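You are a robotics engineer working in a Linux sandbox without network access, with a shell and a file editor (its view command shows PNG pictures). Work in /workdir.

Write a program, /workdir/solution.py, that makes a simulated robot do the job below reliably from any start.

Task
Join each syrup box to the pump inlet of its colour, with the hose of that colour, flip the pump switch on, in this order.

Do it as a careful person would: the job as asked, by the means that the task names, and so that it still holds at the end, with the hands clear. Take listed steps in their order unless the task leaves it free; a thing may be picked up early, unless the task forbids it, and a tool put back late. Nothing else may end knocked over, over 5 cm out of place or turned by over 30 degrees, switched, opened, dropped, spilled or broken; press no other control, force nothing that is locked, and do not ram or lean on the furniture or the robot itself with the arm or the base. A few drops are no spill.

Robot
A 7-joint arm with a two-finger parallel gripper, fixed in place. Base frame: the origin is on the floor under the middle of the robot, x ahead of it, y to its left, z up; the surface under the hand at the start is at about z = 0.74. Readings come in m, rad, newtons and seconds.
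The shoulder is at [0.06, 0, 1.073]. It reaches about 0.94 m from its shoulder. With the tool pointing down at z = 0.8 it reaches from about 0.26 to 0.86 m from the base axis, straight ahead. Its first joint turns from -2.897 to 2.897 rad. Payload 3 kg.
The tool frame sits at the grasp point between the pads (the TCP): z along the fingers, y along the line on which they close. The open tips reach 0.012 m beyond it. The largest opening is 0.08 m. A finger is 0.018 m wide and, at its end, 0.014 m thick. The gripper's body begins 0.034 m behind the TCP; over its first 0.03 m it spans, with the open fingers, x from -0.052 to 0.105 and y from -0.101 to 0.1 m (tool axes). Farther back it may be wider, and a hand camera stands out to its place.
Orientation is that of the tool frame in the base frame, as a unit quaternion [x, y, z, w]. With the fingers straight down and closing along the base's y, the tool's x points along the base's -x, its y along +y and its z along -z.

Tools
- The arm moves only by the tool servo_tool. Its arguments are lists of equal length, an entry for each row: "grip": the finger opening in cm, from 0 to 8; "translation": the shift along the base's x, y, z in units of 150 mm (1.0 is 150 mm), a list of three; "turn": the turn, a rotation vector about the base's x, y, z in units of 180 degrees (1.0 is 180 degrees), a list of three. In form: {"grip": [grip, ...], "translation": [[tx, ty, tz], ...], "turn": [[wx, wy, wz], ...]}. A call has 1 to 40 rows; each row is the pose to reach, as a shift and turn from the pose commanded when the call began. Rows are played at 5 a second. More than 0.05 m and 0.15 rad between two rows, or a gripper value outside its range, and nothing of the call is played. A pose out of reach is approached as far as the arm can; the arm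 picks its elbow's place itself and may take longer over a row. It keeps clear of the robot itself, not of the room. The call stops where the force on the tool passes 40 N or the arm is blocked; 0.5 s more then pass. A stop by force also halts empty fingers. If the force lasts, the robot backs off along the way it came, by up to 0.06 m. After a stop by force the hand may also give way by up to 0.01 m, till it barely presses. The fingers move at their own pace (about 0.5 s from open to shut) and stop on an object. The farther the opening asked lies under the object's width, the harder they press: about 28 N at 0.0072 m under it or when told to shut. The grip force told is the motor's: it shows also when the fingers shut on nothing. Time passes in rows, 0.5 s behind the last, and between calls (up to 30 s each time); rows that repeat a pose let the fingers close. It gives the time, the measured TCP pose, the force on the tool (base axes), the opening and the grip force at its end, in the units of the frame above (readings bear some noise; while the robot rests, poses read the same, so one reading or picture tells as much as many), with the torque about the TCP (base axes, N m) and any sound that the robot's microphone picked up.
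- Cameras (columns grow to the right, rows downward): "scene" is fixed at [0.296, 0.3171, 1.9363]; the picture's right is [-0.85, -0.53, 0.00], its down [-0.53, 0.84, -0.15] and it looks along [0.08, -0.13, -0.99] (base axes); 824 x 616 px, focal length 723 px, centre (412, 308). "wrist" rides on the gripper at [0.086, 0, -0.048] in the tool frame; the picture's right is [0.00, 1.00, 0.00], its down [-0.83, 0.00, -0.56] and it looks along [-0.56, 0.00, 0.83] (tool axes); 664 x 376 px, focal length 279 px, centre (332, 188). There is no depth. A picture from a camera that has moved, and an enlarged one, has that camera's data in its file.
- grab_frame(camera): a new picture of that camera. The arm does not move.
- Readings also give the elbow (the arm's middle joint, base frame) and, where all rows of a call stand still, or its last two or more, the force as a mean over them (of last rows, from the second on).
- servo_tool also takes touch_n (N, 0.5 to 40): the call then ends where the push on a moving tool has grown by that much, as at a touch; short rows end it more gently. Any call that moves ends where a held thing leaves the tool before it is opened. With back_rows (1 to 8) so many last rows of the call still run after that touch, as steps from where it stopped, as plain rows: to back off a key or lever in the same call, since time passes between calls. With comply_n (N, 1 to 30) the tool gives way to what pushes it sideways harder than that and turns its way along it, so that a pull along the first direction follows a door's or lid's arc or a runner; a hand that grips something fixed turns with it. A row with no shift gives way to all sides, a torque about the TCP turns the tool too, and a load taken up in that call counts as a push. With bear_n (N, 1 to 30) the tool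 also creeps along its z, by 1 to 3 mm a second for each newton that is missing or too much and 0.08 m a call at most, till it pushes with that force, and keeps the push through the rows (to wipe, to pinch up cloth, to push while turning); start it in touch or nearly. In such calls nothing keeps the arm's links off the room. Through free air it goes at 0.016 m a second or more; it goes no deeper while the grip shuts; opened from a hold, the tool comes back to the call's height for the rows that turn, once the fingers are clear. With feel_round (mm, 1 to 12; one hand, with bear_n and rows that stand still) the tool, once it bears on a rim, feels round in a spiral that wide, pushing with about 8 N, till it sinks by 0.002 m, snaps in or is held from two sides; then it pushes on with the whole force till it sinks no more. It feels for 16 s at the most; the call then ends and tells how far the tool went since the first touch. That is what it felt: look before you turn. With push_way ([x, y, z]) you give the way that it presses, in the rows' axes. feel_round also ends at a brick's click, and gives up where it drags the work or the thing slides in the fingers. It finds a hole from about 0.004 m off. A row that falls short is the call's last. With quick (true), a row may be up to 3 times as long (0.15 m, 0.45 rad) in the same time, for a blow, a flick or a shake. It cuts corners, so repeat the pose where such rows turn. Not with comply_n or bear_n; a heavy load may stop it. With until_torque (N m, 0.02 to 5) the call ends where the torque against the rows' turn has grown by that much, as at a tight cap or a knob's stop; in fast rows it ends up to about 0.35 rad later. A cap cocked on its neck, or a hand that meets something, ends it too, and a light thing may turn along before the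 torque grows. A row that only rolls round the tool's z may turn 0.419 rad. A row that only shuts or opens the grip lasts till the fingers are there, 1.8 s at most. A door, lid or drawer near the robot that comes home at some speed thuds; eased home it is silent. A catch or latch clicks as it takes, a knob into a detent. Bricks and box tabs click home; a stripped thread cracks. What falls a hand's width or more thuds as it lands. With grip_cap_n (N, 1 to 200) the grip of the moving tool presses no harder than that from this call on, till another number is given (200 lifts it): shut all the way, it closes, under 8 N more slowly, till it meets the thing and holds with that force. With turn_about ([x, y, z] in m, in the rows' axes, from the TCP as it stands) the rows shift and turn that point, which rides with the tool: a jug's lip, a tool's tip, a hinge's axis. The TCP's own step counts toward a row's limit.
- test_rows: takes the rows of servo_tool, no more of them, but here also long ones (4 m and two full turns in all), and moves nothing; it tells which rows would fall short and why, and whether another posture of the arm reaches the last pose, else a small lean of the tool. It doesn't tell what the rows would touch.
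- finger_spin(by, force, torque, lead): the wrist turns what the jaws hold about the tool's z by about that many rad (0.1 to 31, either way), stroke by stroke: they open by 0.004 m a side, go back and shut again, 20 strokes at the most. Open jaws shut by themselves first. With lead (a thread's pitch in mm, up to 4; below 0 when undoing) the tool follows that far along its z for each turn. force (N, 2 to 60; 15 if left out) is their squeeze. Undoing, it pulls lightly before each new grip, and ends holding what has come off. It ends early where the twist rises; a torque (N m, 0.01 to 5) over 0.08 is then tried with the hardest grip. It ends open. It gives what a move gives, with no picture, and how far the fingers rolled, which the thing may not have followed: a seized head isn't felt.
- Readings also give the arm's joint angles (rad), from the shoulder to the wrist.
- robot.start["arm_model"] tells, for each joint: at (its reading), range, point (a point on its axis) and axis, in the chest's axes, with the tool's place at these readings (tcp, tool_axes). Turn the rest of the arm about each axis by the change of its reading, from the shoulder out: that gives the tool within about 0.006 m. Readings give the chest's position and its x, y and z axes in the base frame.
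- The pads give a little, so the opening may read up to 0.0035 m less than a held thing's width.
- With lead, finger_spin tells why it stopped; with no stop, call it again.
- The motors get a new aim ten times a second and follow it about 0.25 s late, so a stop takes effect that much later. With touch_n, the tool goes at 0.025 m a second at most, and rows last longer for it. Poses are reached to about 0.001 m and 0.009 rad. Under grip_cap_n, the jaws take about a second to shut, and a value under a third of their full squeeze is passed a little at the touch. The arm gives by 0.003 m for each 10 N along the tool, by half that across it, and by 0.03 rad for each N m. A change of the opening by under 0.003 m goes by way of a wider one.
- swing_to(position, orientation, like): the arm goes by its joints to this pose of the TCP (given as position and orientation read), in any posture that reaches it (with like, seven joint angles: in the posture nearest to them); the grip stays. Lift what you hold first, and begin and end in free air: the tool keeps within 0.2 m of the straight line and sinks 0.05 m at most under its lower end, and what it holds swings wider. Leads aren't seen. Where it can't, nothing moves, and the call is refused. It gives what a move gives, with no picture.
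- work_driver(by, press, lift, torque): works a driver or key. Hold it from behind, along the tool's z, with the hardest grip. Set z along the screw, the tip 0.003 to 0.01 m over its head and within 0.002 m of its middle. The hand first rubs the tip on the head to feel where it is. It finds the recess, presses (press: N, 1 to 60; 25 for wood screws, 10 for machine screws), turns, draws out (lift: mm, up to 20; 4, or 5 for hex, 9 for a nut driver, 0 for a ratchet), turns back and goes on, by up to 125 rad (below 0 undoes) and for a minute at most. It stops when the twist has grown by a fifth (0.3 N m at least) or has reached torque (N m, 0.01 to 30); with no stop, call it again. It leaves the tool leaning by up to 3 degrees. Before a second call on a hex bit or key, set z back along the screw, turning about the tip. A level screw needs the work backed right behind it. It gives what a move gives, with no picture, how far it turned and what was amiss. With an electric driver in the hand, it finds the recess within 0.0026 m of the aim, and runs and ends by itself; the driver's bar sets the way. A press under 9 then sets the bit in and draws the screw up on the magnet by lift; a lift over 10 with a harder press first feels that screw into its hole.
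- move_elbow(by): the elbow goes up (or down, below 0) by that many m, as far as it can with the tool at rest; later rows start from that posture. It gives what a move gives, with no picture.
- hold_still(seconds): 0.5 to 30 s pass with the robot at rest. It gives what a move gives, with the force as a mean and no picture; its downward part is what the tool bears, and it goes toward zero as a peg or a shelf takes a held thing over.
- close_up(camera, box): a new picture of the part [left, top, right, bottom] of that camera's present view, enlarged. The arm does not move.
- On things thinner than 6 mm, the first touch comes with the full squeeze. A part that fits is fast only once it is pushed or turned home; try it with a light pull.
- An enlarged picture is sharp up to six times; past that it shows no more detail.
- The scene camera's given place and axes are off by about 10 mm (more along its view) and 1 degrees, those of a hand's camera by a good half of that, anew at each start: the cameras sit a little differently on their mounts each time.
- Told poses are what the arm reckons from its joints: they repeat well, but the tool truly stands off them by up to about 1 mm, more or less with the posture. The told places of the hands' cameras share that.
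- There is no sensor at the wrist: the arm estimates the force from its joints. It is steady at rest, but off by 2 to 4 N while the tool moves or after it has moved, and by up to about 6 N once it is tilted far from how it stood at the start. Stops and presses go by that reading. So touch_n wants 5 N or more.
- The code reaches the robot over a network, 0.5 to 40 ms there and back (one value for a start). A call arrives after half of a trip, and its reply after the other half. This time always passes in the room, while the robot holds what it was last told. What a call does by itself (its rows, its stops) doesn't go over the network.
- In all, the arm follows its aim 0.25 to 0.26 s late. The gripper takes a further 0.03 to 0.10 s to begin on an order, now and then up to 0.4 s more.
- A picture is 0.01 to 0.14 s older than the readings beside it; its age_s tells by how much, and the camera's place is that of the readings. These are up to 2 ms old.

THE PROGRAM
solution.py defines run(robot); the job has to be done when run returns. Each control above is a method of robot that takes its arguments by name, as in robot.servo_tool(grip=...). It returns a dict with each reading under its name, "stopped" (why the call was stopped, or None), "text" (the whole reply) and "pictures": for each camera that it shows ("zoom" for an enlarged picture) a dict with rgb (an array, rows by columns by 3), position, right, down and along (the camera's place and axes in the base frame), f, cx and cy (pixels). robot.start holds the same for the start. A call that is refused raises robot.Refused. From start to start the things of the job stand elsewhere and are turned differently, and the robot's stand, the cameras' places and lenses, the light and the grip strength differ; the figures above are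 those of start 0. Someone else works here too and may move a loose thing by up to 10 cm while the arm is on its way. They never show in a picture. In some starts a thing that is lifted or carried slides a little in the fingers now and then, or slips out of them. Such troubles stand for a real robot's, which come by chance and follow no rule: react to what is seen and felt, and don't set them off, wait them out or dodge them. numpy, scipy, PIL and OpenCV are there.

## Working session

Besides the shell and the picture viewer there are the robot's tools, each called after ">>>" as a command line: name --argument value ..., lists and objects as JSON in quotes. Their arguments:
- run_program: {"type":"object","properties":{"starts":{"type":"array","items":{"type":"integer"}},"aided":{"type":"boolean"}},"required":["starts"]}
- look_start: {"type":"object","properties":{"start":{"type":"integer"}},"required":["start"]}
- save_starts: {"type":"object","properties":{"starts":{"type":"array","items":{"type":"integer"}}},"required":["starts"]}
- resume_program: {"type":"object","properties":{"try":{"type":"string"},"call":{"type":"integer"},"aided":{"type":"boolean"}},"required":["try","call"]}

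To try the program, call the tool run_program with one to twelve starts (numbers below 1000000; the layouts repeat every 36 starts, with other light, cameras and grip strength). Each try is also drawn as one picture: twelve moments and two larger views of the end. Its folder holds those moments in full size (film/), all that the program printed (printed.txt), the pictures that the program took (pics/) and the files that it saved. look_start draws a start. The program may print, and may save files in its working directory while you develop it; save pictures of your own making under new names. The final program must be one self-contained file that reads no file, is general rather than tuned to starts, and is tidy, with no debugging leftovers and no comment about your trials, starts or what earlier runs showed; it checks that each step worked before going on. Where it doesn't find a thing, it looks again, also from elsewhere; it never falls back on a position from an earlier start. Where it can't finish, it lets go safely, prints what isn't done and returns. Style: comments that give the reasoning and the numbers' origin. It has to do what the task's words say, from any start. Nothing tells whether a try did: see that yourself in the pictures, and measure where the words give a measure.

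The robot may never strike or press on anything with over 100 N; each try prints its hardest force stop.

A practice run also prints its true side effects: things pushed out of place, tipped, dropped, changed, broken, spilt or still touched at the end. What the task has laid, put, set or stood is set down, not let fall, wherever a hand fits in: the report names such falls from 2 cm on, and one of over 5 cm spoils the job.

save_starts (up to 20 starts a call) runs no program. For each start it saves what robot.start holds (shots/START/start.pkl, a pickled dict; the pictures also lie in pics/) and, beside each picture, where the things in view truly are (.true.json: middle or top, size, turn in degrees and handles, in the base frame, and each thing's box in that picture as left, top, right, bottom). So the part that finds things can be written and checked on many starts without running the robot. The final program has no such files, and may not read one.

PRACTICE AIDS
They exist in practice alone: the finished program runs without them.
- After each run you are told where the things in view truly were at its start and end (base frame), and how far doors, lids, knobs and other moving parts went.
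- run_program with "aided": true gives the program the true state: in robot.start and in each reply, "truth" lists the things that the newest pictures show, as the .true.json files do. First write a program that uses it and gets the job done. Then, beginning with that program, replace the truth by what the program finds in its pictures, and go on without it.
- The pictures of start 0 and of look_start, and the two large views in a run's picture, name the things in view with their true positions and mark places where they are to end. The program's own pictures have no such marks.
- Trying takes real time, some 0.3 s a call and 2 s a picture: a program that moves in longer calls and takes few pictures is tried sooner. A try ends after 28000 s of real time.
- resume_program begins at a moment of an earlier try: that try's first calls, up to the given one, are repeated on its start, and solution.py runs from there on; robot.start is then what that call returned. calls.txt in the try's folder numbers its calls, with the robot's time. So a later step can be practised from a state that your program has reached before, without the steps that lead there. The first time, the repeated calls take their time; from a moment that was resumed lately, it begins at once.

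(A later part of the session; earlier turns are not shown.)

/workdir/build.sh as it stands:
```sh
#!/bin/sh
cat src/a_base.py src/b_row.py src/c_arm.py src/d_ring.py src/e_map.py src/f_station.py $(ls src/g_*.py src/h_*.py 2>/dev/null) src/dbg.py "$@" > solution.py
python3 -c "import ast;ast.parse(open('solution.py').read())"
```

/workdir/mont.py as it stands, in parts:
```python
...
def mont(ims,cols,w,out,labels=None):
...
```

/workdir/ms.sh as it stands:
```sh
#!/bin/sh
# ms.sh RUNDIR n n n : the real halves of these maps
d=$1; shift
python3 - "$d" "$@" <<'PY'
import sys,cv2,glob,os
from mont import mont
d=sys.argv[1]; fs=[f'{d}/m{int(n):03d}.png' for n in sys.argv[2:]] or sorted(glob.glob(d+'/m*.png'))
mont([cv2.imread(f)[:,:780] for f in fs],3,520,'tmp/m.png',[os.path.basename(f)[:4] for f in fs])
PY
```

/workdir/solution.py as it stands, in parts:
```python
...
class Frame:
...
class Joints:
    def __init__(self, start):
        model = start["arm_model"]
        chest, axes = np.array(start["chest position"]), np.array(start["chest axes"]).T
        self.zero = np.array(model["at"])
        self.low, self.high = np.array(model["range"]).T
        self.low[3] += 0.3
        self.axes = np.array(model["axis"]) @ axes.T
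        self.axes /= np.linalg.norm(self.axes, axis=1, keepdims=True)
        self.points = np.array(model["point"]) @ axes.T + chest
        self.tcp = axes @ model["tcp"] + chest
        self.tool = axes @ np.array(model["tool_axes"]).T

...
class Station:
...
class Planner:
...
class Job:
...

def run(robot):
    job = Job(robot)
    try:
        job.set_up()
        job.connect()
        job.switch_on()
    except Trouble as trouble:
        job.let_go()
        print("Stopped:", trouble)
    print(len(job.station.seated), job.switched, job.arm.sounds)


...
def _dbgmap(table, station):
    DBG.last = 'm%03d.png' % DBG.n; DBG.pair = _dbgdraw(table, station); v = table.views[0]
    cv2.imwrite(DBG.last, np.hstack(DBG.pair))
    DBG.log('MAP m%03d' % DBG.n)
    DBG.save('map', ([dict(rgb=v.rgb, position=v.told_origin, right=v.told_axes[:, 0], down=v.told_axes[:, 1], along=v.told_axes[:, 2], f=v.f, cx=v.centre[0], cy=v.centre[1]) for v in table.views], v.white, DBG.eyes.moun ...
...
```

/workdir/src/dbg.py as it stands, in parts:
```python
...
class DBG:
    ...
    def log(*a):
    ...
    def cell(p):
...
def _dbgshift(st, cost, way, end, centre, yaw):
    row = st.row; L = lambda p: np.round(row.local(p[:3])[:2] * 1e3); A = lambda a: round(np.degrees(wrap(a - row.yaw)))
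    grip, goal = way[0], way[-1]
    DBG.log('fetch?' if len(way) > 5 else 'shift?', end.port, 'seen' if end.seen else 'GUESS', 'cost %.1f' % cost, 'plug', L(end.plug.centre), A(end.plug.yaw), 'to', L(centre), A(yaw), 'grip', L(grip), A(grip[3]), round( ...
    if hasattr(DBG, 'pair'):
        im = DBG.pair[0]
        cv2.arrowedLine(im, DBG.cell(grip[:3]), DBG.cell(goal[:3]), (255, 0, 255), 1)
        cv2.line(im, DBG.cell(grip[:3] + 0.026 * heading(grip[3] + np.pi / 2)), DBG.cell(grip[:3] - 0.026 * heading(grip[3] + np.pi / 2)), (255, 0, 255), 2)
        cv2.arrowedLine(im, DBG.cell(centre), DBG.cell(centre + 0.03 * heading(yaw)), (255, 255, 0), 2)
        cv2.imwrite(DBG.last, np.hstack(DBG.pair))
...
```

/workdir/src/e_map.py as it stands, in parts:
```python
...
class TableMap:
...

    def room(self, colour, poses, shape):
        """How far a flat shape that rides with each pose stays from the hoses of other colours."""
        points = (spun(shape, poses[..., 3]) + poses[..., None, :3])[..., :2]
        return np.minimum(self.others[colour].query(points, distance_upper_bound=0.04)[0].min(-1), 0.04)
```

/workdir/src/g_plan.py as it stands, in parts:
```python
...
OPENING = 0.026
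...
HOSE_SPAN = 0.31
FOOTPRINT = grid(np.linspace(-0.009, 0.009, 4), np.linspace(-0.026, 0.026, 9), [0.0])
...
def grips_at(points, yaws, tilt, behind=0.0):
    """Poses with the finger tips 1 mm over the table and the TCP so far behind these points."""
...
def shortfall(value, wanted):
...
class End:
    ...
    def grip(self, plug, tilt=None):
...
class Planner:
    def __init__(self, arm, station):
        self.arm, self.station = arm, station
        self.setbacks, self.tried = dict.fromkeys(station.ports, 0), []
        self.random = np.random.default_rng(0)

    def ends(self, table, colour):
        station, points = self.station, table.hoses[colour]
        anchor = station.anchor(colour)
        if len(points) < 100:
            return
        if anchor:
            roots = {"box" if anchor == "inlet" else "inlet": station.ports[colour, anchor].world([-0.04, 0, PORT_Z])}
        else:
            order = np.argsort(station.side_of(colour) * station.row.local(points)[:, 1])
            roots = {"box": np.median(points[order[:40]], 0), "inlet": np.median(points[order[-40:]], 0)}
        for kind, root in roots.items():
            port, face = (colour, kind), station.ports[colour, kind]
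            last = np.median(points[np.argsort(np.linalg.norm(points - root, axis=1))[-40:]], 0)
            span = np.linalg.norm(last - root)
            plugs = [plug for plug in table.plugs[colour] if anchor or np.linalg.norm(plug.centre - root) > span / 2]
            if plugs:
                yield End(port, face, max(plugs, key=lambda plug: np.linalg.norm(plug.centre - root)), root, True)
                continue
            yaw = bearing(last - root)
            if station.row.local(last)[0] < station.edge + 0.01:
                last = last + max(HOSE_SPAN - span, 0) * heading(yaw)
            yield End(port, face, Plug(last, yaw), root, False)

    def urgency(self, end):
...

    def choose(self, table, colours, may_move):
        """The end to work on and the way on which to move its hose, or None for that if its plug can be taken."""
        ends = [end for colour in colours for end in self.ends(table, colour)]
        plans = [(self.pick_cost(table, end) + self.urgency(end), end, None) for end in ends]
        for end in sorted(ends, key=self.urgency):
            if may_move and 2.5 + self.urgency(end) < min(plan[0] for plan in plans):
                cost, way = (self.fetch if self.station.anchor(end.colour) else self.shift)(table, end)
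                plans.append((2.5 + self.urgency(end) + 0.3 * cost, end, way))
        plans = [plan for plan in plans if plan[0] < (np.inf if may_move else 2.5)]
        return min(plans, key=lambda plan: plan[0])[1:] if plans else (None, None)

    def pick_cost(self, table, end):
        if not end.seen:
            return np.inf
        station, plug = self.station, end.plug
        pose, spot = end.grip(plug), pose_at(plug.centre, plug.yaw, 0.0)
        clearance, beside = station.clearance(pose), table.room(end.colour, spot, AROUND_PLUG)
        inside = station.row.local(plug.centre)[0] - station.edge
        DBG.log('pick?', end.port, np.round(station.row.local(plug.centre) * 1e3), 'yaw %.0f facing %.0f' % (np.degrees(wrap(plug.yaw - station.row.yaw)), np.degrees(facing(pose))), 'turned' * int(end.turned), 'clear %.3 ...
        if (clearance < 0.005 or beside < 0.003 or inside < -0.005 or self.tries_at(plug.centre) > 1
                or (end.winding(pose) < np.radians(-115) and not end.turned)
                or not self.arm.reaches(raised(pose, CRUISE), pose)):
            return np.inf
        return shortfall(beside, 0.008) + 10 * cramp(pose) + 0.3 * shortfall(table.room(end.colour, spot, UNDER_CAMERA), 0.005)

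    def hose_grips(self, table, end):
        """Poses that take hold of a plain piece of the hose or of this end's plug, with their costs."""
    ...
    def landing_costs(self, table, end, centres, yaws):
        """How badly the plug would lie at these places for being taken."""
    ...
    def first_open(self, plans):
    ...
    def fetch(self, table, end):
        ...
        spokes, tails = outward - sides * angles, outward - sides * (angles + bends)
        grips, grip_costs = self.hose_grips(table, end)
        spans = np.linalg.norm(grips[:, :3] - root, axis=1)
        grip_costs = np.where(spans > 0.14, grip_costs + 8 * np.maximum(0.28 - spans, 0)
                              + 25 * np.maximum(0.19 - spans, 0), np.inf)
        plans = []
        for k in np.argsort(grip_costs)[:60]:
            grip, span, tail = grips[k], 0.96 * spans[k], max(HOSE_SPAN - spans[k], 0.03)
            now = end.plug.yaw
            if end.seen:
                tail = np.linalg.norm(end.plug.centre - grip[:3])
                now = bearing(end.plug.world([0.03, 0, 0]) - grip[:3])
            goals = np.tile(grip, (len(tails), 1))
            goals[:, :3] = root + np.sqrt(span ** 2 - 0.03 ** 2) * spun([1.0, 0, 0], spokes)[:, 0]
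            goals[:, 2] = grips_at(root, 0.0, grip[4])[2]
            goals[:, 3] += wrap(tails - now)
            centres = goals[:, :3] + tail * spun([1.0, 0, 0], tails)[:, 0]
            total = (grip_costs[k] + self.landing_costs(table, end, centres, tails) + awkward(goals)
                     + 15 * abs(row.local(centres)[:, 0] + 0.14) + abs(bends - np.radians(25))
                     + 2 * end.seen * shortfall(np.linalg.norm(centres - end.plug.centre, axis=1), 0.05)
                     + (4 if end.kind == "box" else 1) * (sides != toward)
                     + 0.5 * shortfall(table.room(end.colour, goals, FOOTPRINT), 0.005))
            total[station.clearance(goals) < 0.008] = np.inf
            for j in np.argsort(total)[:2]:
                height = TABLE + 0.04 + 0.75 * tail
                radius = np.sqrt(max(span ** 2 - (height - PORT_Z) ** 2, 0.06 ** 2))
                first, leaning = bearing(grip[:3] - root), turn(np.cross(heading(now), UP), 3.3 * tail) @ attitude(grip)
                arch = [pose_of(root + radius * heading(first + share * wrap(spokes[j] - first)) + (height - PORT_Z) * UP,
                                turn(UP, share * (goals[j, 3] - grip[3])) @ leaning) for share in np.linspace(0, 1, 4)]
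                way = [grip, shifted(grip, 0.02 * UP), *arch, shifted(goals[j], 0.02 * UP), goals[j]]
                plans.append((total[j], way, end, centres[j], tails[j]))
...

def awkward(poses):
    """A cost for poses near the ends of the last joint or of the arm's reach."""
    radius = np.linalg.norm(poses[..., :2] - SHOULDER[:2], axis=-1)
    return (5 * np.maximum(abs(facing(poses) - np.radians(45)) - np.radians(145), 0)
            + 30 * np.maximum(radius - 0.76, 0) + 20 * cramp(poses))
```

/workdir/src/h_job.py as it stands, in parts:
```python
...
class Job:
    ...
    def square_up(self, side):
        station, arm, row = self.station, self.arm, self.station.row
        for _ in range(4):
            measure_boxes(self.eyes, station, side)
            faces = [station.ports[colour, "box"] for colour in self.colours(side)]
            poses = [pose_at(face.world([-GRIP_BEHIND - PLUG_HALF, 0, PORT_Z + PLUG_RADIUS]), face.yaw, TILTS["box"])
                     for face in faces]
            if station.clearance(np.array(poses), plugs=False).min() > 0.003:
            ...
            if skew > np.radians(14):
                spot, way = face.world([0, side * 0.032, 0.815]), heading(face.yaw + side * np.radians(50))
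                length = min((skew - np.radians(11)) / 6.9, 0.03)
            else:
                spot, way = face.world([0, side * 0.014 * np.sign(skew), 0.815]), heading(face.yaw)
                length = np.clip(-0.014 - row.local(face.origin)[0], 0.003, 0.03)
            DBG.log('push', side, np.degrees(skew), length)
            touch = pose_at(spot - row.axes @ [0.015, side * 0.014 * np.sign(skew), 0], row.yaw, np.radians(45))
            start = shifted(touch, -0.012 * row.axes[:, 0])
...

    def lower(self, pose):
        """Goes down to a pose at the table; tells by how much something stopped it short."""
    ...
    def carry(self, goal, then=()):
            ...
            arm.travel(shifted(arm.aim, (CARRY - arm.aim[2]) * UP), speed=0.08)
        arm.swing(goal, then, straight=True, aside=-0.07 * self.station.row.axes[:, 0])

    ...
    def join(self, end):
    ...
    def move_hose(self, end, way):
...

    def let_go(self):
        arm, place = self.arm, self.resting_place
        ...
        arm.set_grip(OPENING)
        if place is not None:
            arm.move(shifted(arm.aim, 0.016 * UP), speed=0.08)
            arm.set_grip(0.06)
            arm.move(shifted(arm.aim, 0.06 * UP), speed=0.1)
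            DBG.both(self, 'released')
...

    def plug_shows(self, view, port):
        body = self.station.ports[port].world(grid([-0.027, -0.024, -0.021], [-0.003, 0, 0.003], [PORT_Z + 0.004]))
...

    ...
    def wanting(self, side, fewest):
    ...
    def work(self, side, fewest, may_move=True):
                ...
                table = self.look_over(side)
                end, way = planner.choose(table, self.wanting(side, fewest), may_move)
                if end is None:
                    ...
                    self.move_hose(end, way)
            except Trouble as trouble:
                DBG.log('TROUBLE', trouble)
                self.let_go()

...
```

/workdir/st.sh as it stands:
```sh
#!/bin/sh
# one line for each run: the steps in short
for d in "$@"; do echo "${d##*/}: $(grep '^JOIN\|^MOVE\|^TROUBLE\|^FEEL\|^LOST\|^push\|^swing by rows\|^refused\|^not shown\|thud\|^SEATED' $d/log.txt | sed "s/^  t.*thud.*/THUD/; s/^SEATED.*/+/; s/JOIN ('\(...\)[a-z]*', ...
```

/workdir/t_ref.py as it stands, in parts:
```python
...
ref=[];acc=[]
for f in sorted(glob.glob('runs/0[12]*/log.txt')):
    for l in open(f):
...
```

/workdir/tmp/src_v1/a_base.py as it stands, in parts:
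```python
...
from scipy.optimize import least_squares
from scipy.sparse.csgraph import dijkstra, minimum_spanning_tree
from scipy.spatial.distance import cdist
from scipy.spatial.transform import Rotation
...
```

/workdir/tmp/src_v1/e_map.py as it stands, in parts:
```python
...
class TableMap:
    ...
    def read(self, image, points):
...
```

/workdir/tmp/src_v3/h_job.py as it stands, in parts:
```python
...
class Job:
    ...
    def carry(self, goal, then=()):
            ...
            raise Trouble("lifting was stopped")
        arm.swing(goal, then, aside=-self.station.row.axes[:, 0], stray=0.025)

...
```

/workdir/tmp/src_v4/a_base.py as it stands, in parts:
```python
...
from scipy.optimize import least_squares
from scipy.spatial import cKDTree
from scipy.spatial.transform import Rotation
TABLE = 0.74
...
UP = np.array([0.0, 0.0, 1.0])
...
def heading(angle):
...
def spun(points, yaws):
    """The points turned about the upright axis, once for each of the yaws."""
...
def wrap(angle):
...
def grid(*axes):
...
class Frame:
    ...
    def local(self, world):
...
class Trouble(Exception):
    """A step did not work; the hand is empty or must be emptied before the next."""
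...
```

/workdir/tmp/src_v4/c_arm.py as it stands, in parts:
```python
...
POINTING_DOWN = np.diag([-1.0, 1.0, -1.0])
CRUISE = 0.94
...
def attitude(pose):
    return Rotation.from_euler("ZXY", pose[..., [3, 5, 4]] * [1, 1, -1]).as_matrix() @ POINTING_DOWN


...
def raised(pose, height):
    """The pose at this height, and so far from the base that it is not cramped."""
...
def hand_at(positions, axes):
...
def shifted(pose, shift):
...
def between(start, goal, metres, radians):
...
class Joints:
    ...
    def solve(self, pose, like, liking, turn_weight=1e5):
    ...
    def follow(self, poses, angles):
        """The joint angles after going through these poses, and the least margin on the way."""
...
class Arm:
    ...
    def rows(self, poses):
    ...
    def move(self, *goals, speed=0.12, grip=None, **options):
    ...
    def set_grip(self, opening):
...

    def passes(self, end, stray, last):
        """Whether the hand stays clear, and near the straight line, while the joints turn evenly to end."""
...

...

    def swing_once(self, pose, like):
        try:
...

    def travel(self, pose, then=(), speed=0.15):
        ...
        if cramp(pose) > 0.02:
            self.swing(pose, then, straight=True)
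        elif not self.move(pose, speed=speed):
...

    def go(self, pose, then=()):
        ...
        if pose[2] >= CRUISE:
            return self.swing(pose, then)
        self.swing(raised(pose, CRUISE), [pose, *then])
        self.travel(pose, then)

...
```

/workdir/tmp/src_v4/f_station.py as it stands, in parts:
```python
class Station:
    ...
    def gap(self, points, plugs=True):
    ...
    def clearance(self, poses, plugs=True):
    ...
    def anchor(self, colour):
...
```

```bash
cd /workdir && python3 - <<'E'
def sub(f,a,b):
    s=open(f).read(); assert s.count(a)==1,(f,a,s.count(a)); open(f,'w').write(s.replace(a,b))
def cut(f,a,b,new):
    s=open(f).read(); i=s.index(a); j=s.index(b,i); open(f,'w').write(s[:i]+new+s[j:])
# ---- arm
cut('src/c_arm.py','    def passes(self, end, stray, last):','    def swing_once(self','''    def sweep(self, postures):
        """The places of the TCP in these postures, and how far the hand and the wrist are from all else."""
        tcps, axes, _, points = map(np.array, zip(*map(self.joints.forward, postures)))
        hand = hand_at(tcps, axes)
        gaps = np.minimum(self.gap(hand), hand[..., 2] - TABLE - 0.04).min(1)
        return tcps, np.minimum(gaps, self.gap(points[:, 3:5]).min(1) - 0.05)

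    def passes(self, end, stray, last):
        """Whether the hand stays clear, and near the straight line, while the joints turn evenly to end."""
        tcps, gaps = self.sweep(np.linspace(self.angles, end, 13))
        wanted = min(0.025, gaps[0] - 0.002, gaps[-1] - 0.002 if last else np.inf)
        return (gaps.min() >= wanted and tcps[:, 2].min() > min(tcps[0, 2], tcps[-1, 2]) - 0.04
                and np.linalg.norm(tcps - np.linspace(tcps[0], tcps[-1], 13), axis=1).max() < stray)

    def posture(self, poses):
        angles, margin = self.joints.posture(poses, self.angles)
        DBG.log('swing', np.round(angles, 1), 'margin %.2f' % margin)
        if margin <= 0:
            raise Trouble("a pose is out of reach")
        return angles

    def roam(self, goal, then=()):
        """Any clear way to the goal. The more the postures differ, the more upright the arm goes between them."""
        end = self.posture([goal, *then])
        for share in (0, 0.3, 0.6, 1.0):
            middle = (self.angles + end) / 2
            upright = np.array([middle[0] + middle[2], -0.2, 0, 1.9, 0, 1.4, middle[6]])
            middle += share * (np.clip(upright, self.joints.low + 0.2, self.joints.high - 0.2) - middle)
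            way = np.r_[np.linspace(self.angles, middle, 9)[1:], np.linspace(middle, end, 9)[1:]]
            while len(way) and self.sweep(way)[1][:-1].min(initial=1) > min(0.02, *self.sweep([self.angles, end])[1] - 0.002):
                if self.passes(end, 0.15, True) and self.swing_once(goal, end):
                    return
                steps = (k for k in range(len(way) - 2, -1, -2)
                         if self.passes(way[k], 0.15, False) and self.swing_once(self.joints.pose(way[k]), way[k]))
                way = way[next(steps, len(way)) + 1:]
        self.by_rows(goal)

    def swing(self, goal, then=(), aside=0.2 * UP):
        """A nearly straight way by the joints, in the present posture if the poses after it allow that."""
        start, origin = self.angles, self.aim
        end, margin = self.joints.follow(between(origin, goal, 0.1, 0.6), start)
        if margin < 0.03 or self.joints.follow(then, end)[1] < 0.03:
            DBG.log('fresh')
            end = self.posture([goal, *then])
        done = 0.0
        while not (self.passes(end, 0.025, True) and self.swing_once(goal, end)):
            for turn_weight, stride, detour in grid([10, 0.01], [0.5, 0.3, 0.15, 0.07], [0, 0.2, 0.5, 1]):
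                share = done + max(stride * (1 - done), 0.05)
                pose, even = shifted(origin + (goal - origin) * share, detour * aside), start + (end - start) * share
                pose[3] = self.joints.pose(even)[3]
                like, _ = self.joints.solve(pose, even, np.ones(7), turn_weight)
                gain = np.linalg.norm(self.angles - end) - np.linalg.norm(like - end)
                if (share < 1 and gain > 0.5 * (share - done) * np.linalg.norm(end - start)
                        and self.passes(like, 0.025, False) and self.swing_once(self.joints.pose(like), like)):
                    done = share
                    break
            else:
                return self.by_rows(goal)

    def by_rows(self, goal):
        """Leaves the posture to the servo, where the robot says that it gets there."""
        DBG.log('swing by rows')
        short = self.robot.test_rows(**self.rows(between(self.aim, goal, 0.04, 0.2)[-40:])).get("would fall short")
        DBG.log('test', short)
        if short or not self.move(goal):
            raise Trouble("the arm found no way")

''')
sub('src/c_arm.py','self.swing(pose, then, straight=True)','self.swing(pose, then)')
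sub('src/c_arm.py','''            return self.swing(pose, then)
        self.swing(raised(pose, CRUISE), [pose, *then])''','''            return self.roam(pose, then)
        self.roam(raised(pose, CRUISE), [pose, *then])''')
sub('src/h_job.py','arm.swing(goal, then, straight=True, aside','arm.swing(goal, then, aside')
sub('src/h_job.py','side * 0.032, 0.815]','side * 0.032, 0.832]')
sub('src/h_job.py','np.sign(skew), 0.815]','np.sign(skew), 0.832]')
sub('src/h_job.py','row.yaw, np.radians(45))','row.yaw, np.radians(35))')
# ---- hose order
sub('src/a_base.py','from scipy.spatial import cKDTree','from scipy.sparse.csgraph import dijkstra\nfrom scipy.spatial import cKDTree')
sub('src/e_map.py','''    def room(self, colour, poses, shape):''','''    def remoteness(self, colour, root):
        """A measure that grows along the hose from its root, as a function of places on it."""
        nodes = np.unique(np.round(np.vstack([root, self.hoses[colour]])[:, :2] / 0.005), axis=0) * 0.005
        tree = cKDTree(nodes)
        # With squared hops, a hidden stretch is bridged only where no way leads round.
        measure = dijkstra(((nodes[:, None] - nodes) ** 2).sum(-1) * 1e4, indices=tree.query(root[:2])[1])
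        return lambda points: measure[tree.query(points[..., :2])[1]]

    def room(self, colour, poses, shape):''')
# ---- planner
cut('src/g_plan.py','    def choose(self, table, colours, may_move):','    def pick_cost(','''    def choose(self, table, colours, may_move):
        """The end to work on, how, and the hand's way if its hose must be moved before its plug can be taken."""
        ends = [end for colour in colours for end in self.ends(table, colour)]
        plans = [(self.pick_cost(table, end) + self.urgency(end), end, "join", None) for end in ends]
        for end in sorted(ends, key=self.urgency):
            if may_move and 2.5 + self.urgency(end) < min(plan[0] for plan in plans):
                for means in (self.fetch, self.comb) if self.station.anchor(end.colour) else (self.shift,):
                    cost, way = means(table, end)
                    cost += self.uses.count((end.port, means.__name__))
                    plans.append((2.5 + self.urgency(end) + 0.3 * cost, end, means.__name__, way))
        plans = [plan for plan in plans if plan[0] < (np.inf if may_move else 2.5)]
        return min(plans, key=lambda plan: plan[0])[1:] if plans else (None, None, None)

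''')
sub('src/g_plan.py','self.setbacks, self.tried = dict.fromkeys(station.ports, 0), []','self.setbacks, self.tried, self.uses = dict.fromkeys(station.ports, 0), [], []')
sub('src/g_plan.py','''

def awkward(poses):''','''
    def comb(self, table, end):
        """Draws a hose that is joined at one end through the open fingers, which frees and straightens it."""
        station, row, root = self.station, self.station.row, end.root
        toward = np.sign((station.ports[end.port].origin - root) @ row.axes[:, 1])
        angles, spans, bends = grid(np.radians(np.arange(-70, 71, 5)), [0.2, 0.23, 0.26], np.radians([0, 15, 30, 45])).T
        spokes = row.yaw + np.pi - toward * angles
        tails = spokes - toward * np.sign(angles) * bends
        places = root + spans[:, None] * spun([1.0, 0, 0], spokes)[:, 0]
        centres = places + (HOSE_SPAN + 0.02 - spans)[:, None] * spun([1.0, 0, 0], tails)[:, 0]
        costs = (self.landing_costs(table, end, centres, tails) + 10 * abs(row.local(centres)[:, 0] + 0.13)
                 + abs(bends - np.radians(25)) + 10 * (0.26 - spans) + (4 if end.kind == "box" else 1) * (angles < 0)
                 + np.where(row.local(places)[:, 0] < station.edge + 0.025, np.inf, 0))
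        best = np.argsort(costs)[:60]
        grips, grip_costs = self.hose_grips(table, end)
        remoteness, plans = table.remoteness(end.colour, root), []
        grip_costs = grip_costs + 10 * np.maximum(np.linalg.norm(grips[:, :3] - root, axis=1) - 0.17, 0)
        for k in np.argsort(grip_costs)[:40]:
            start, along = grips[k].copy(), 0.015 * heading(grips[k, 3])
            start[2] = grips_at(root, 0.0, start[4])[2] + 0.001
            now = start[3] + np.pi * (remoteness(start[:3] + along) < remoteness(start[:3] - along))
            goals = np.tile(start, (len(best), 1))
            goals[:, :2], goals[:, 3] = places[best, :2], start[3] + wrap(tails[best] - now)
            for bulge in (0.0, 0.03, 0.06):
                corners = shifted((start + goals) / 2, -bulge * row.axes[:, 0])
                steps = np.concatenate([np.linspace(start, corners, 6)[1:], np.linspace(corners, goals, 6)[1:]])
                total = (grip_costs[k] + costs[best] + awkward(goals) + 5 * bulge + 0.3 * abs(goals[:, 3] - start[3])
                         + 5 * shortfall(table.room(end.colour, steps, FOOTPRINT), 0.005).mean(0))
                total[(station.clearance(steps).min(0) < 0.008)
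                      | (row.local(corners[:, :3])[:, 0] < station.edge + 0.025)] = np.inf
                j = total.argmin()
                plans.append((total[j], [start, corners[j], goals[j]], end, centres[best[j]], tails[best[j]]))
        return self.first_open([plan for plan in plans if plan[0] < np.inf])


def awkward(poses):''')
sub('src/g_plan.py','''            now = end.plug.yaw
            if end.seen:''','''            now = end.plug.yaw
            if end.seen:''')
sub('src/g_plan.py','''                     + (4 if end.kind == "box" else 1) * (sides != toward)
''','''                     + (4 if end.kind == "box" else 1) * (sides != toward)
                     + 4 * (not end.seen and row.local(end.plug.centre)[0] > station.edge + 0.02)
''')
sub('src/g_plan.py','''            last = np.median(points[np.argsort(np.linalg.norm(points - root, axis=1))[-40:]], 0)
''','''            last = np.median(points[np.argsort(table.remoteness(colour, root)(points))[-40:]], 0)
''')
# ---- job
sub('src/h_job.py','''    def let_go(self):''','''    def comb_hose(self, way):
        arm = self.arm
        arm.go(shifted(way[0], 0.06 * UP), way)
        if self.lower(way[0]) > 0.004:
            raise Trouble("the fingers came down on something")
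        self.resting_place = way[0]
        arm.move(*way[1:], speed=0.025, touch_n=8)
        self.resting_place = None
        DBG.both(self, 'combed')
        self.withdraw()

    def withdraw(self):
        arm = self.arm
        arm.move(shifted(arm.aim, 0.016 * UP), speed=0.08)
        arm.set_grip(0.06)
        arm.move(shifted(arm.aim, 0.06 * UP), speed=0.1)
        DBG.both(self, 'released')
        arm.grip = OPENING
        arm.move(shifted(arm.aim, 0.02 * UP), speed=0.1)

    def let_go(self):''')
sub('src/h_job.py','''        self.resting_place = way[0]
        arm.move(*way[1:], speed=0.025, touch_n=8)
        self.resting_place = None
''','''        arm.move(*way[1:], speed=0.025, touch_n=8)
''')
cut('src/h_job.py','''        if place is not None:
            arm.move(shifted(arm.aim, 0.016 * UP), speed=0.08)''','    def plug_shows','''        if place is not None:
            self.withdraw()

''')
cut('src/h_job.py','                end, way = planner.choose','            except Trouble as trouble:\n                DBG','''                end, means, way = planner.choose(table, self.wanting(side, fewest), may_move)
                if end is None:
                    return
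                planner.setbacks[end.port] += 1
                planner.uses.append((end.port, means))
                planner.tried.append(way[0][:3] if way else end.plug.centre)
                if means == "join":
                    DBG.log('JOIN', end.port)
                    if end.kind == "box":
                        self.square_up(side)
                    self.join(end)
                elif means == "comb":
                    DBG.log('COMB', end.port)
                    self.comb_hose(way)
                else:
                    DBG.log('MOVE', end.port)
                    self.move_hose(end, way)
''')
sub('src/dbg.py',"'fetch?' if len(way) > 5 else 'shift?'","'fetch?' if len(way) > 5 else 'shift?' if len(way) > 3 else 'comb?'")
sub('st.sh',"grep '^JOIN","grep '^COMB\\|^JOIN")
sub('st.sh',"s/MOVE (","s/COMB ('\\(...\\)[a-z]*', '\\(.\\).*/c\\1.\\2/; s/MOVE (")
sub('st.sh',"| tr '\\n' ' '","| uniq | sed 's/the fingers came down on something/down on sth/; s/swing by rows/rows/' | tr '\\n' ' '")
E
./build.sh; cat t_plan.py
```

```text
from lib import *
from lib import _dbgdraw
import re
ims=[]
for f in sys.argv[1:]:
    class R: start=pickle.load(open('shots/%d/start.pkl'%(int(re.search(r'start(\d+)',f).group(1))%36),'rb'))
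    arm=Arm(R)
    views,st=load_map(f); T=TableMap(views,st); P=Planner(arm,st); DBG.pair=_dbgdraw(T,st); DBG.last='tmp/x.png'
    side=np.sign(np.mean([st.row.local(w.origin)[1] for w in views])); print(f)
    free={c:sum((c,k) not in st.seated for k in TILTS) for c in HUES if st.side_of(c)==side}
    cs=[c for c in free if free[c]==2] or [c for c in free if free[c]]
    t=time.time(); e,way=P.choose(T,cs,True); print('  ->',e and e.port,way is not None,'%.1fs'%(time.time()-t))
    ims.append(DBG.pair[0])
mont(ims,2,780,'tmp/m.png')
```

```bash
cd /workdir && python3 - <<'E'
def sub(f,a,b):
    s=open(f).read(); assert s.count(a)==1,(f,a,s.count(a)); open(f,'w').write(s.replace(a,b))
sub('src/e_map.py','''        # With squared hops, a hidden stretch is bridged only where no way leads round.
        measure = dijkstra(((nodes[:, None] - nodes) ** 2).sum(-1) * 1e4, indices=tree.query(root[:2])[1])
''','''        # Long hops count for more, so a hidden stretch is bridged only where no way leads round.
        hops = np.linalg.norm(nodes[:, None] - nodes, axis=-1)
        measure = dijkstra(hops * (1 + hops / 0.012), indices=tree.query(root[:2])[1])
''')
sub('t_plan.py',"e,way=P.choose(T,cs,True); print('  ->',e and e.port,way is not None,","e,m,way=P.choose(T,cs,True); print('  ->',e and e.port,m,")
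sub('src/dbg.py',"""        cv2.arrowedLine(im, DBG.cell(grip[:3]), DBG.cell(goal[:3]), (255, 0, 255), 1)""","""        cv2.arrowedLine(im, DBG.cell(way[1][:3] if len(way) == 3 else grip[:3]), DBG.cell(goal[:3]), (0, 0, 0) if len(way) == 3 else (255, 0, 255), 1)
        if len(way) == 3: cv2.line(im, DBG.cell(grip[:3]), DBG.cell(way[1][:3]), (0, 0, 0), 1)""")
E
./build.sh; python3 t_plan.py runs/020_start46/d040_map.pkl runs/020_start66/d043_map.pkl runs/020_start66/d062_map.pkl runs/020_start66/d094_map.pkl runs/020_start46/d050_map.pkl runs/020_start46/d076_map.pkl | grep -v '^pick' | sed 's/  */ /g'
```

```text
runs/020_start46/d040_map.pkl
fetch? ('green', 'box') GUESS cost 6.5 plug [-346. -82.] 177 to [-148. -369.] -95 grip [-209. -56.] 27 0 z13 to [-136. -237.] 115Traceback (most recent call last):
  File "/workdir/t_plan.py", line 12, in <module>
    t=time.time(); e,m,way=P.choose(T,cs,True); print('  ->',e and e.port,m,'%.1fs'%(time.time()-t))
                           ~~~~~~~~^^^^^^^^^^^
  File "<string>", line 928, in choose
  File "<string>", line 1106, in comb
  File "<string>", line 701, in clearance
  File "<string>", line 187, in attitude
  File "scipy/spatial/transform/_rotation.pyx", line 1428, in scipy.spatial.transform._rotation.Rotation.from_euler
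  File "scipy/spatial/transform/_rotation.pyx", line 541, in scipy.spatial.transform._rotation._format_angles
ValueError: Expected `angles` to be at most 2-dimensional with width equal to number of axes specified, got (10, 60, 3) for shape
```

View /workdir/tmp/m.png

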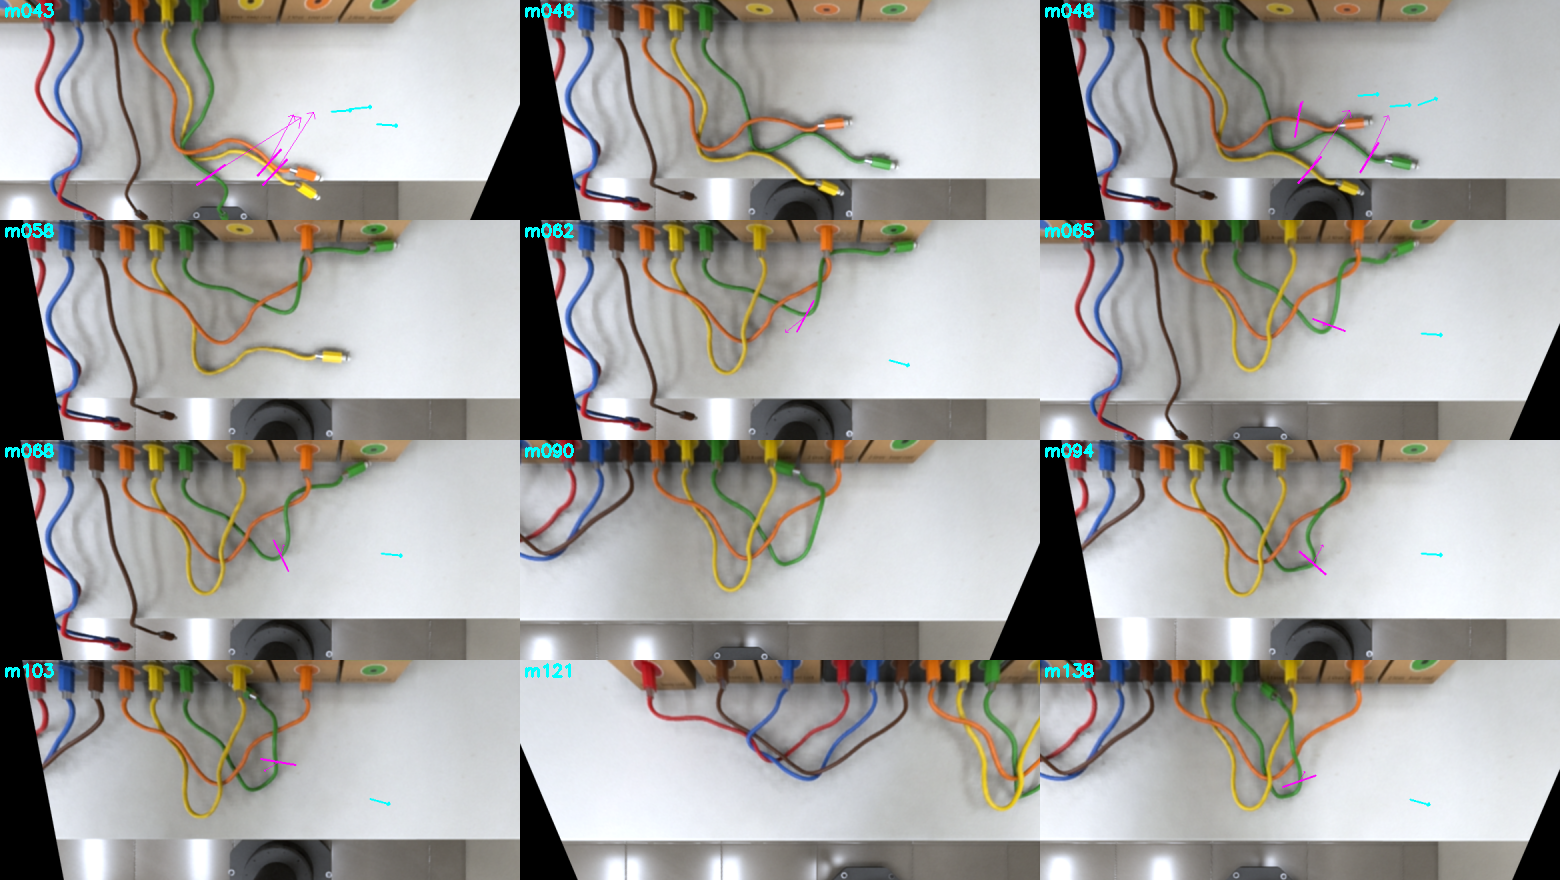

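```bash
cd /workdir && python3 - <<'E'
def sub(f,a,b):
    s=open(f).read(); assert s.count(a)==1,(f,a,s.count(a)); open(f,'w').write(s.replace(a,b))
sub('src/c_arm.py','''    return Rotation.from_euler("ZXY", pose[..., [3, 5, 4]] * [1, 1, -1]).as_matrix() @ POINTING_DOWN
''','''    turns = Rotation.from_euler("ZXY", (pose[..., [3, 5, 4]] * [1, 1, -1]).reshape(-1, 3)).as_matrix()
    return turns.reshape(*pose.shape[:-1], 3, 3) @ POINTING_DOWN
''')
sub('src/g_plan.py','np.linspace(start, corners, 6)[1:], np.linspace(corners, goals, 6)[1:]','np.linspace(start, corners, 5)[1:], np.linspace(corners, goals, 5)[1:]')
sub('src/g_plan.py','''                total[(station.clearance(steps).min(0) < 0.008)
''','''                total[(station.clearance(steps[1::2]).min(0) < 0.008)
''')
E
./build.sh; python3 t_plan.py runs/020_start46/d040_map.pkl runs/020_start66/d043_map.pkl runs/020_start66/d062_map.pkl runs/020_start66/d094_map.pkl runs/020_start46/d050_map.pkl runs/020_start46/d076_map.pkl | grep -v '^pick' | sed 's/  */ /g'
```

```text
runs/020_start46/d040_map.pkl
fetch? ('green', 'box') GUESS cost 6.5 plug [-346. -82.] 177 to [-148. -369.] -95 grip [-209. -56.] 27 0 z13 to [-136. -237.] 115
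comb? ('green', 'box') GUESS cost 1.6 plug [-346. -82.] 177 to [-144. -405.] -85 grip [ -81. -103.] 20 0 z14 to [-150. -336.] 95
fetch? ('yellow', 'box') GUESS cost 6.5 plug [-345. -83.] -176 to [-146. -330.] -95 grip [-208. -31.] 36 0 z13 to [-134. -194.] 117
comb? ('yellow', 'box') GUESS cost 4.0 plug [-345. -83.] -176 to [-128. -368.] -85 grip [-65. -58.] -7 0 z14 to [-137. -268.] 95
 -> ('green', 'box') comb 5.8s
runs/020_start66/d043_map.pkl
fetch? ('green', 'box') GUESS cost 2.9 plug [-342. -151.] -170 to [-156. -366.] -95 grip [-232. -116.] 36 0 z13 to [-146. -252.] 112
comb? ('green', 'box') GUESS cost 2.0 plug [-342. -151.] -170 to [-144. -405.] -85 grip [ -84. -109.] 28 0 z14 to [-150. -336.] 95
fetch? ('yellow', 'box') seen cost 4.9 plug [-252. -262.] -97 to [-133. -327.] -85 grip [-229. -212.] 46 0 z13 to [-138. -271.] 70
comb? ('yellow', 'box') seen cost 6.3 plug [-252. -262.] -97 to [-135. -374.] -95 grip [-196. -156.] -94 0 z14 to [-129. -304.] -95
 -> ('green', 'box') comb 7.6s
runs/020_start66/d062_map.pkl
fetch? ('green', 'box') GUESS cost 9.3 plug [ -12. -382.] -84 to [-180. -355.] -105 grip [-114. -228.] 61 25 z41 to [-138. -198.] 41
comb? ('green', 'box') GUESS cost 5.8 plug [ -12. -382.] -84 to [-144. -405.] -85 grip [-109. -242.] -47 0 z14 to [-150. -336.] -85
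 -> ('green', 'box') comb 2.8s
runs/020_start66/d094_map.pkl
fetch? ('green', 'box') GUESS cost 6.7 plug [ -26. -255.] -85 to [-137. -374.] -95 grip [-162. -191.] 104 0 z13 to [-124. -220.] 94
comb? ('green', 'box') GUESS cost 0.8 plug [ -26. -255.] -85 to [-144. -405.] -85 grip [-162. -191.] 104 0 z14 to [-150. -336.] 95
 -> ('green', 'box') comb 2.6s
runs/020_start46/d050_map.pkl
fetch? ('red', 'box') GUESS cost 5.9 plug [-347. 136.] 173 to [-146. 370.] 95 grip [-209. 78.] 146 0 z13 to [-134. 234.] 67
comb? ('red', 'box') GUESS cost 5.2 plug [-347. 136.] 173 to [-144. 405.] 85 grip [-200. 72.] 153 0 z14 to [-150. 336.] 85
fetch? ('blue', 'box') GUESS cost 5.4 plug [-331. 156.] 162 to [-157. 326.] 95 grip [-230. 99.] 116 0 z13 to [-147. 212.] 49
fetch? ('brown', 'box') GUESS cost 1.5 plug [-344. 52.] 174 to [-155. 286.] 95 grip [-230. 25.] 138 0 z13 to [-145. 169.] 59
comb? ('brown', 'box') GUESS cost 2.4 plug [-344. 52.] 174 to [-135. 334.] 95 grip [-217. 12.] 134 0 z14 to [-129. 264.] 95
 -> ('brown', 'box') fetch 14.5s
runs/020_start46/d076_map.pkl
fetch? ('green', 'box') GUESS cost 6.5 plug [-346. -83.] 177 to [-148. -369.] -95 grip [-209. -57.] 29 0 z13 to [-136. -237.] 117
comb? ('green', 'box') GUESS cost 1.6 plug [-346. -83.] 177 to [-144. -405.] -85 grip [ -81. -103.] 20 0 z14 to [-150. -336.] 95
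fetch? ('yellow', 'box') GUESS cost 6.7 plug [-345. -86.] -175 to [-152. -328.] -95 grip [-224. -45.] 53 0 z13 to [-142. -205.] 133
comb? ('yellow', 'box') GUESS cost 4.0 plug [-345. -86.] -175 to [-162. -365.] -100 grip [-67. -58.] 12 25 z17 to [-150. -296.] 80
 -> ('green', 'box') comb 4.9s
```

```bash
cd /workdir && cat > mkres.py <<'E'
# mkres.py RUNDIR MAPNUMBER 'python body' : builds solution.py that resumes with the station of that map; prints the call number
import sys,pickle,base64,re,os
d,n,body=sys.argv[1],int(sys.argv[2]),sys.argv[3]
pics,*rest=pickle.load(open(f'{d}/d{n:03d}_map.pkl','rb'))
k=int(re.search(r'start(\d+)',d).group(1))%36
s=pickle.load(open(f'shots/{k}/start.pkl','rb'))
blob=base64.b64encode(pickle.dumps((rest,{x:s[x] for x in ('arm_model','chest position','chest axes')}))).decode()
open('tmp/res.py','w').write(f'''
def run(robot):
    import base64
    (white,mount,row,edge,ports,seated),model=_pk.loads(base64.b64decode("{blob}"))
    robot.start.update(robot.hold_still(seconds=0.5)); robot.start.update(model)
    robot.start["pictures"]={{c:robot.grab_frame(camera=c)["pictures"][c] for c in ("wrist","scene")}}
    job=Job(robot); job.eyes.white,job.eyes.mount=white,mount
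    st=Station(Frame(*row)); st.edge=edge; st.ports={{k:Frame(*v) for k,v in ports.items()}}; st.seated=seated
    job.station,job.arm.gap,job.planner=st,st.gap,Planner(job.arm,st); job.arm.grip=OPENING
'''+''.join('    '+l+'\n' for l in body.split(';'))+'    print(len(st.seated),job.arm.sounds)\n')
os.system('./build.sh tmp/res.py')
L=open(d+'/log.txt').read().split('\n'); i=L.index('MAP m%03d'%n)
t=next(float(l.split()[0][1:]) for l in L[i::-1] if l.startswith('  t'))
print([l.split()[0] for l in open(d+'/calls.txt') if float(l.split()[1])<=t+0.01 and 'swing' in l or 'servo' in l and float(l.split()[1])<=t+0.01][-1],t)
E
python3 mkres.py runs/020_start46 40 'job.work(-1,1);job.work(1,1);job.look_over(1);job.look_over(-1)'
```

```text
308 356.2
```

>>> resume_program --try "020_start46" --call 308

```text
start 46: the program crashed; ended at 543 s after 158 calls; force stops 0; side effects: sy yellow hose is still touched; picture: runs/021_start46/film.png
truly, at the start (base frame, m): brown hose middle [0.341, 0.424, 0.744]; brown hose plug middle [0.327, 0.601, 0.748], turned 6.0 degrees; brown hose plug middle [0.362, 0.247, 0.748], turned -174.0 degrees; orange hose middle [0.473, 0.018, 0.744]; orange hose plug middle [0.488, 0.195, 0.748], turned -4.0 degrees; orange hose plug middle [0.465, -0.16, 0.748], turned 176.0 degrees; red hose middle [0.431, 0.506, 0.746]; red hose plug middle [0.454, 0.684, 0.748], turned -7.0 degrees; red hose plug middle [0.417, 0.328, 0.749], turned 175.0 degrees; green hose middle [0.348, -0.022, 0.744]; green hose plug middle [0.355, 0.156, 0.748], turned -1.0 degrees; green hose plug middle [0.348, -0.2, 0.748], turned 179.0 degrees; blue hose middle [0.446, 0.4, 0.744]; blue hose plug middle [0.478, 0.575, 0.748],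 turned -9.0 degrees; blue hose plug middle [0.42, 0.224, 0.748], turned 171.0 degrees; yellow hose middle [0.424, -0.071, 0.744]
truly, at the end (base frame, m): brown hose middle [0.337, 0.226, 0.744]; brown hose plug middle [0.209, 0.228, 0.63], turned 109.0 degrees; brown hose plug middle [0.513, 0.22, 0.785], turned -90.0 degrees; orange hose middle [0.338, 0.153, 0.744]; orange hose plug middle [0.513, 0.179, 0.785], turned -88.0 degrees; orange hose plug middle [0.213, 0.119, 0.634], turned 78.0 degrees; red hose middle [0.336, 0.298, 0.746]; red hose plug middle [0.204, 0.293, 0.636], turned 109.0 degrees; red hose plug middle [0.513, 0.3, 0.785], turned -90.0 degrees; green hose middle [0.431, -0.027, 0.773]; green hose plug middle [0.512, 0.099, 0.785], turned -88.0 degrees; green hose plug middle [0.512, -0.152, 0.785], turned -91.0 degrees; blue hose middle [0.337, 0.294, 0.747]; blue hose plug middle [0.212, 0.324, 0.633], turned 89.0 degrees; blue hose plug middle [0.512, 0.26, 0.785], turned -91.0 degrees; yellow hose middle [0.395, 0.01, 0.852]
Traceback (most recent call last):
  File "solution.py", line 1540, in run
    job.look_over(1)
    ~~~~~~~~~~~~~^^^
  File "solution.py", line 1347, in look_over
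    table = survey(self.eyes, station, side)
  File "solution.py", line 813, in survey
    eyes.arm.go_near(pose)
    ~~~~~~~~~~~~~~~~^^^^^^
  File "solution.py", line 476, in go_near
    self.go(pose)
    ~~~~~~~^^^^^^
  File "solution.py", line 465, in go
    return self.roam(pose, then)
           ~~~~~~~~~^^^^^^^^^^^^
  File "solution.py", line 411, in roam
    self.by_rows(goal)
    ~~~~~~~~~~~~^^^^^^
  File "solution.py", line 441, in by_rows
    raise Trouble("the arm found no way")
<run_path>.Trouble: the arm found no way
```

```bash
cd /workdir && ./st.sh runs/021_start46; grep -v '^pick\|^fetch\|^box' runs/021_start46/log.txt | cut -c1-250 | sed 's/  */ /g; s/w 0[0-9.]* //' | awk '/COMB/{p=9} p-->0' | head -40; echo ...; grep -v '^pick\|^fetch\|^box' runs/021_start46/log.txt | cut -c1-250 | sed 's/  */ /g; s/w 0[0-9.]* //' | awk '/TROUBLE/{c++} c<1' | tail -22; python3 mont.py tmp/m.png 3 520 $(ls runs/021_start46/b*combed.jpg) ; ./ms.sh runs/021_start46 >/dev/null; cp tmp/m.png tmp/m2.png; python3 - <<'E'
import glob,cv2
from mont import mont
fs=sorted(glob.glob('runs/021_start46/m*.png'))[:6]
ims=[cv2.imread(f)[:,:780] for f in fs]+[cv2.imread(f) for f in sorted(glob.glob('runs/021_start46/b*combed.jpg'))[:3]]
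mont([cv2.resize(i,(780,330)) for i in ims],3,520,'tmp/m.png')
E
```

```text
021_start46: cgre.b THUD mgre.b refused rows [the arm found no way] cgre.b Jgre.b+ cyel.b rows [the arm found no way] rows [the arm found no way] rows [the arm found no way] rows [the arm found no way] rows [the arm found no way] rows [the arm found no way] rows [the arm found no way] rows [the arm found no way] rows [the arm found no way] rows [the arm found no way] rows [the arm found no way] rows [the arm found no way] rows [the arm found no way] rows [the arm found no way] rows [the arm found no way] rows 
COMB ('green', 'box')
swing [-0.2 -0.3 0.5 2.8 0.2 0.7 -0.2] margin 0.25
 t367.1 [0.4292, 0.0921, 0.9401] [14.6, -0.2, 0.1] F [1.4, 0.7, -0.3] q [-0.2, -0.3, 0.5, 2.8, 0.2, 0.7, -0.2] 
 t368.6 [0.4285, 0.0926, 0.8133] [14.5, -0.1, 0.1] F [1.1, 0.1, -0.7] q [-0.2, 0.1, 0.4, 2.8, -0.2, 0.2, 0.2] 
 t369.5 [0.4293, 0.0922, 0.7745] [14.5, -0.1, 0.1] F [1.4, 1.1, 0.9] q [-0.1, 0.3, 0.2, 2.7, -0.5, 0.1, 0.3] 
 t371.4 [0.4291, 0.0922, 0.754] [14.5, 0.0, 0.2] F [1.6, 1.5, 0.0] q [-0.0, 0.4, 0.1, 2.7, -0.5, 0.1, 0.4] 
 t375.9 [0.4071, -0.0019, 0.754] [47.9, 0.0, 0.1] F [3.0, 3.7, -0.4] q [-0.3, 0.3, 0.1, 2.8, -0.8, 0.1, -0.2] 
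 t380.5 [0.3854, -0.0974, 0.7538] [81.8, 0.1, -0.1] F [0.5, -0.5, -1.4] q [-0.7, 0.4, 0.2, 2.8, -1.0, 0.1, -1.0] 
 t382.6 [0.3758, -0.1356, 0.7541] [94.9, -0.0, -0.2] F [-0.4, 1.6, 0.3] q [-0.8, 0.4, 0.2, 2.7, -1.0, 0.1, -1.3] 
COMB ('green', 'box')
swing [ 1.1 -0.8 -1.1 2.8 -0.9 1. 0.5] margin 0.20
 t426.3 [0.3885, 0.0483, 0.9397] [14.8, -0.1, 0.1] F [-0.2, 1.2, -0.4] q [1.1, -0.8, -1.1, 2.8, -0.9, 1.0, 0.5] 
 t427.8 [0.3886, 0.0478, 0.8143] [14.8, -0.2, 0.1] F [1.2, 0.3, 0.2] q [1.7, -0.4, -1.8, 2.8, -1.1, 0.4, 0.7] 
 t428.7 [0.3882, 0.0484, 0.7735] [14.8, -0.2, 0.1] F [0.8, 0.2, -1.2] q [2.0, -0.5, -2.2, 2.7, -1.4, 0.4, 0.9] 
 t430.6 [0.3885, 0.0486, 0.7542] [14.7, -0.2, 0.1] F [0.9, 0.9, 0.6] q [2.1, -0.6, -2.3, 2.7, -1.5, 0.4, 0.9] 
 t435.2 [0.3819, -0.0481, 0.7541] [57.0, -0.0, 0.0] F [1.4, 1.7, -1.0] q [1.9, -0.5, -2.4, 2.7, -1.5, 0.4, -0.1] 
 t439.5 [0.3772, -0.1289, 0.7541] [93.7, 0.2, -0.1] F [1.7, 3.9, -0.2] q [1.7, -0.5, -2.4, 2.7, -1.4, 0.4, -1.0] stopped in row 18: the force on the tool changed by as much as was asked; t 
 t440.5 [0.3768, -0.1293, 0.77] [93.3, -0.2, 0.0] F [0.3, 2.9, -1.2] q [1.6, -0.5, -2.3, 2.7, -1.3, 0.4, -1.1] 
COMB ('yellow', 'box')
swing [ 0.1 -0.2 0.2 2.8 -0.6 0.1 0.8] margin 0.18
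 t499.1 [0.4628, 0.1447, 0.9402] [4.2, 25.2, -0.1] F [-0.3, 0.2, -0.5] q [0.0, -0.2, 0.2, 2.8, -0.6, 0.1, 0.8] 
 t500.6 [0.4633, 0.1453, 0.817] [4.2, 25.3, -0.1] F [0.1, -0.1, 0.0] q [-0.5, 0.3, 0.6, 2.5, -2.1, 0.2, 2.1] 
 t501.6 [0.4637, 0.1448, 0.7769] [4.2, 25.2, -0.1] F [-0.2, 0.1, 1.1] q [-0.6, 0.5, 0.8, 2.5, -2.2, 0.4, 2.1] 
 t503.5 [0.4631, 0.1448, 0.7567] [4.3, 25.1, -0.0] F [1.5, 0.0, 0.9] q [-0.8, 0.7, 0.9, 2.5, -2.2, 0.6, 2.0] 
 t508.0 [0.3944, 0.0752, 0.7566] [25.6, 25.0, 0.0] F [3.1, 1.8, -0.4] q [-1.2, 0.8, 0.9, 2.7, -2.5, 0.4, 1.5] 
 t512.5 [0.3526, -0.004, 0.7566] [50.5, 25.1, 0.1] F [3.4, 5.3, -0.3] q [-1.4, 0.7, 0.7, 2.7, -2.5, 0.1, 0.8] 
 t516.2 [0.3558, -0.0844, 0.7566] [75.1, 25.1, 0.1] F [0.5, 0.4, -1.5] q [-1.0, 0.7, 0.3, 2.4, -2.6, -0.4, 0.5] 
...
swing [-0.2 -0.1 0. 2.3 -0.1 1.4 -0.1] margin 0.73
 t392.2 [0.4458, -0.0793, 1.0301] [-0.1, -25.1, -0.2] F [3.2, 0.7, -0.7] q [-0.2, -0.2, 0.0, 2.3, -0.1, 1.4, -0.1] 
swing [ 0.2 -0.6 -0. 2.7 0. 1.2 0.2] margin 0.32
 t393.7 [0.356, 0.0602, 1.0301] [0.4, -13.0, -0.2] F [1.5, -0.4, -0.2] q [0.2, -0.6, 0.0, 2.7, 0.0, 1.2, 0.2] 
MAP m003
comb? ('green', 'box') GUESS cost 1.2 plug [-259. -335.] -133 to [-144. -405.] -85 grip [-128. -149.] 17 0 z14 to [-150. -336.] 95
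comb? ('yellow', 'box') GUESS cost 4.5 plug [-346. -77.] -177 to [-128. -368.] -85 grip [-73. -59.] -6 0 z14 to [-137. -268.] 95
MOVE ('green', 'box')
swing [ 0.6 -0.7 -0.9 2.9 -0.7 0.9 -0.7] margin 0.09
 t403.6 [0.3835, -0.0628, 0.94] [57.0, 0.1, -0.1] F [0.2, -0.3, -0.7] q [0.6, -0.7, -0.9, 2.9, -0.7, 0.9, -0.7] 
refused it found no way there; nothing moved [ 1.04 -0.73 -1.69 2.95 -1.47 0.72 -0.25]
 t404.9 [0.357, -0.0585, 0.8768] [55.9, -3.3, 6.4] F [-0.7, 0.7, 0.2] q [0.9, -0.8, -1.3, 2.9, -1.0, 1.0, -0.5] 
refused it found no way there; nothing moved [ 1.04 -0.73 -1.69 2.95 -1.47 0.72 -0.25]
refused it found no way there; nothing moved [ 1.03 -0.85 -1.53 2.87 -1.18 0.99 -0.38]
 t405.9 [0.3496, -0.0563, 0.8568] [56.0, -3.5, 6.9] F [1.6, -1.0, 0.5] q [1.0, -0.8, -1.5, 2.9, -1.1, 0.9, -0.4] 
refused it found no way there; nothing moved [ 1.04 -0.73 -1.69 2.95 -1.47 0.72 -0.25]
refused it found no way there; nothing moved [ 1.05 -0.85 -1.58 2.88 -1.23 0.98 -0.36]
refused it found no way there; nothing moved [ 1.03 -0.85 -1.54 2.87 -1.19 0.99 -0.37]
refused it found no way there; nothing moved [ 1.02 -0.85 -1.51 2.87 -1.16 1. -0.39]
refused it found no way there; nothing moved [ 1.02 -0.84 -1.5 2.87 -1.16 1. -0.39]
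swing by rows
test row 2 (row 2: the arm would meet the robot's body; short by 0.012 m and 0.035 rad; another posture of the arm reaches the last pose)
```

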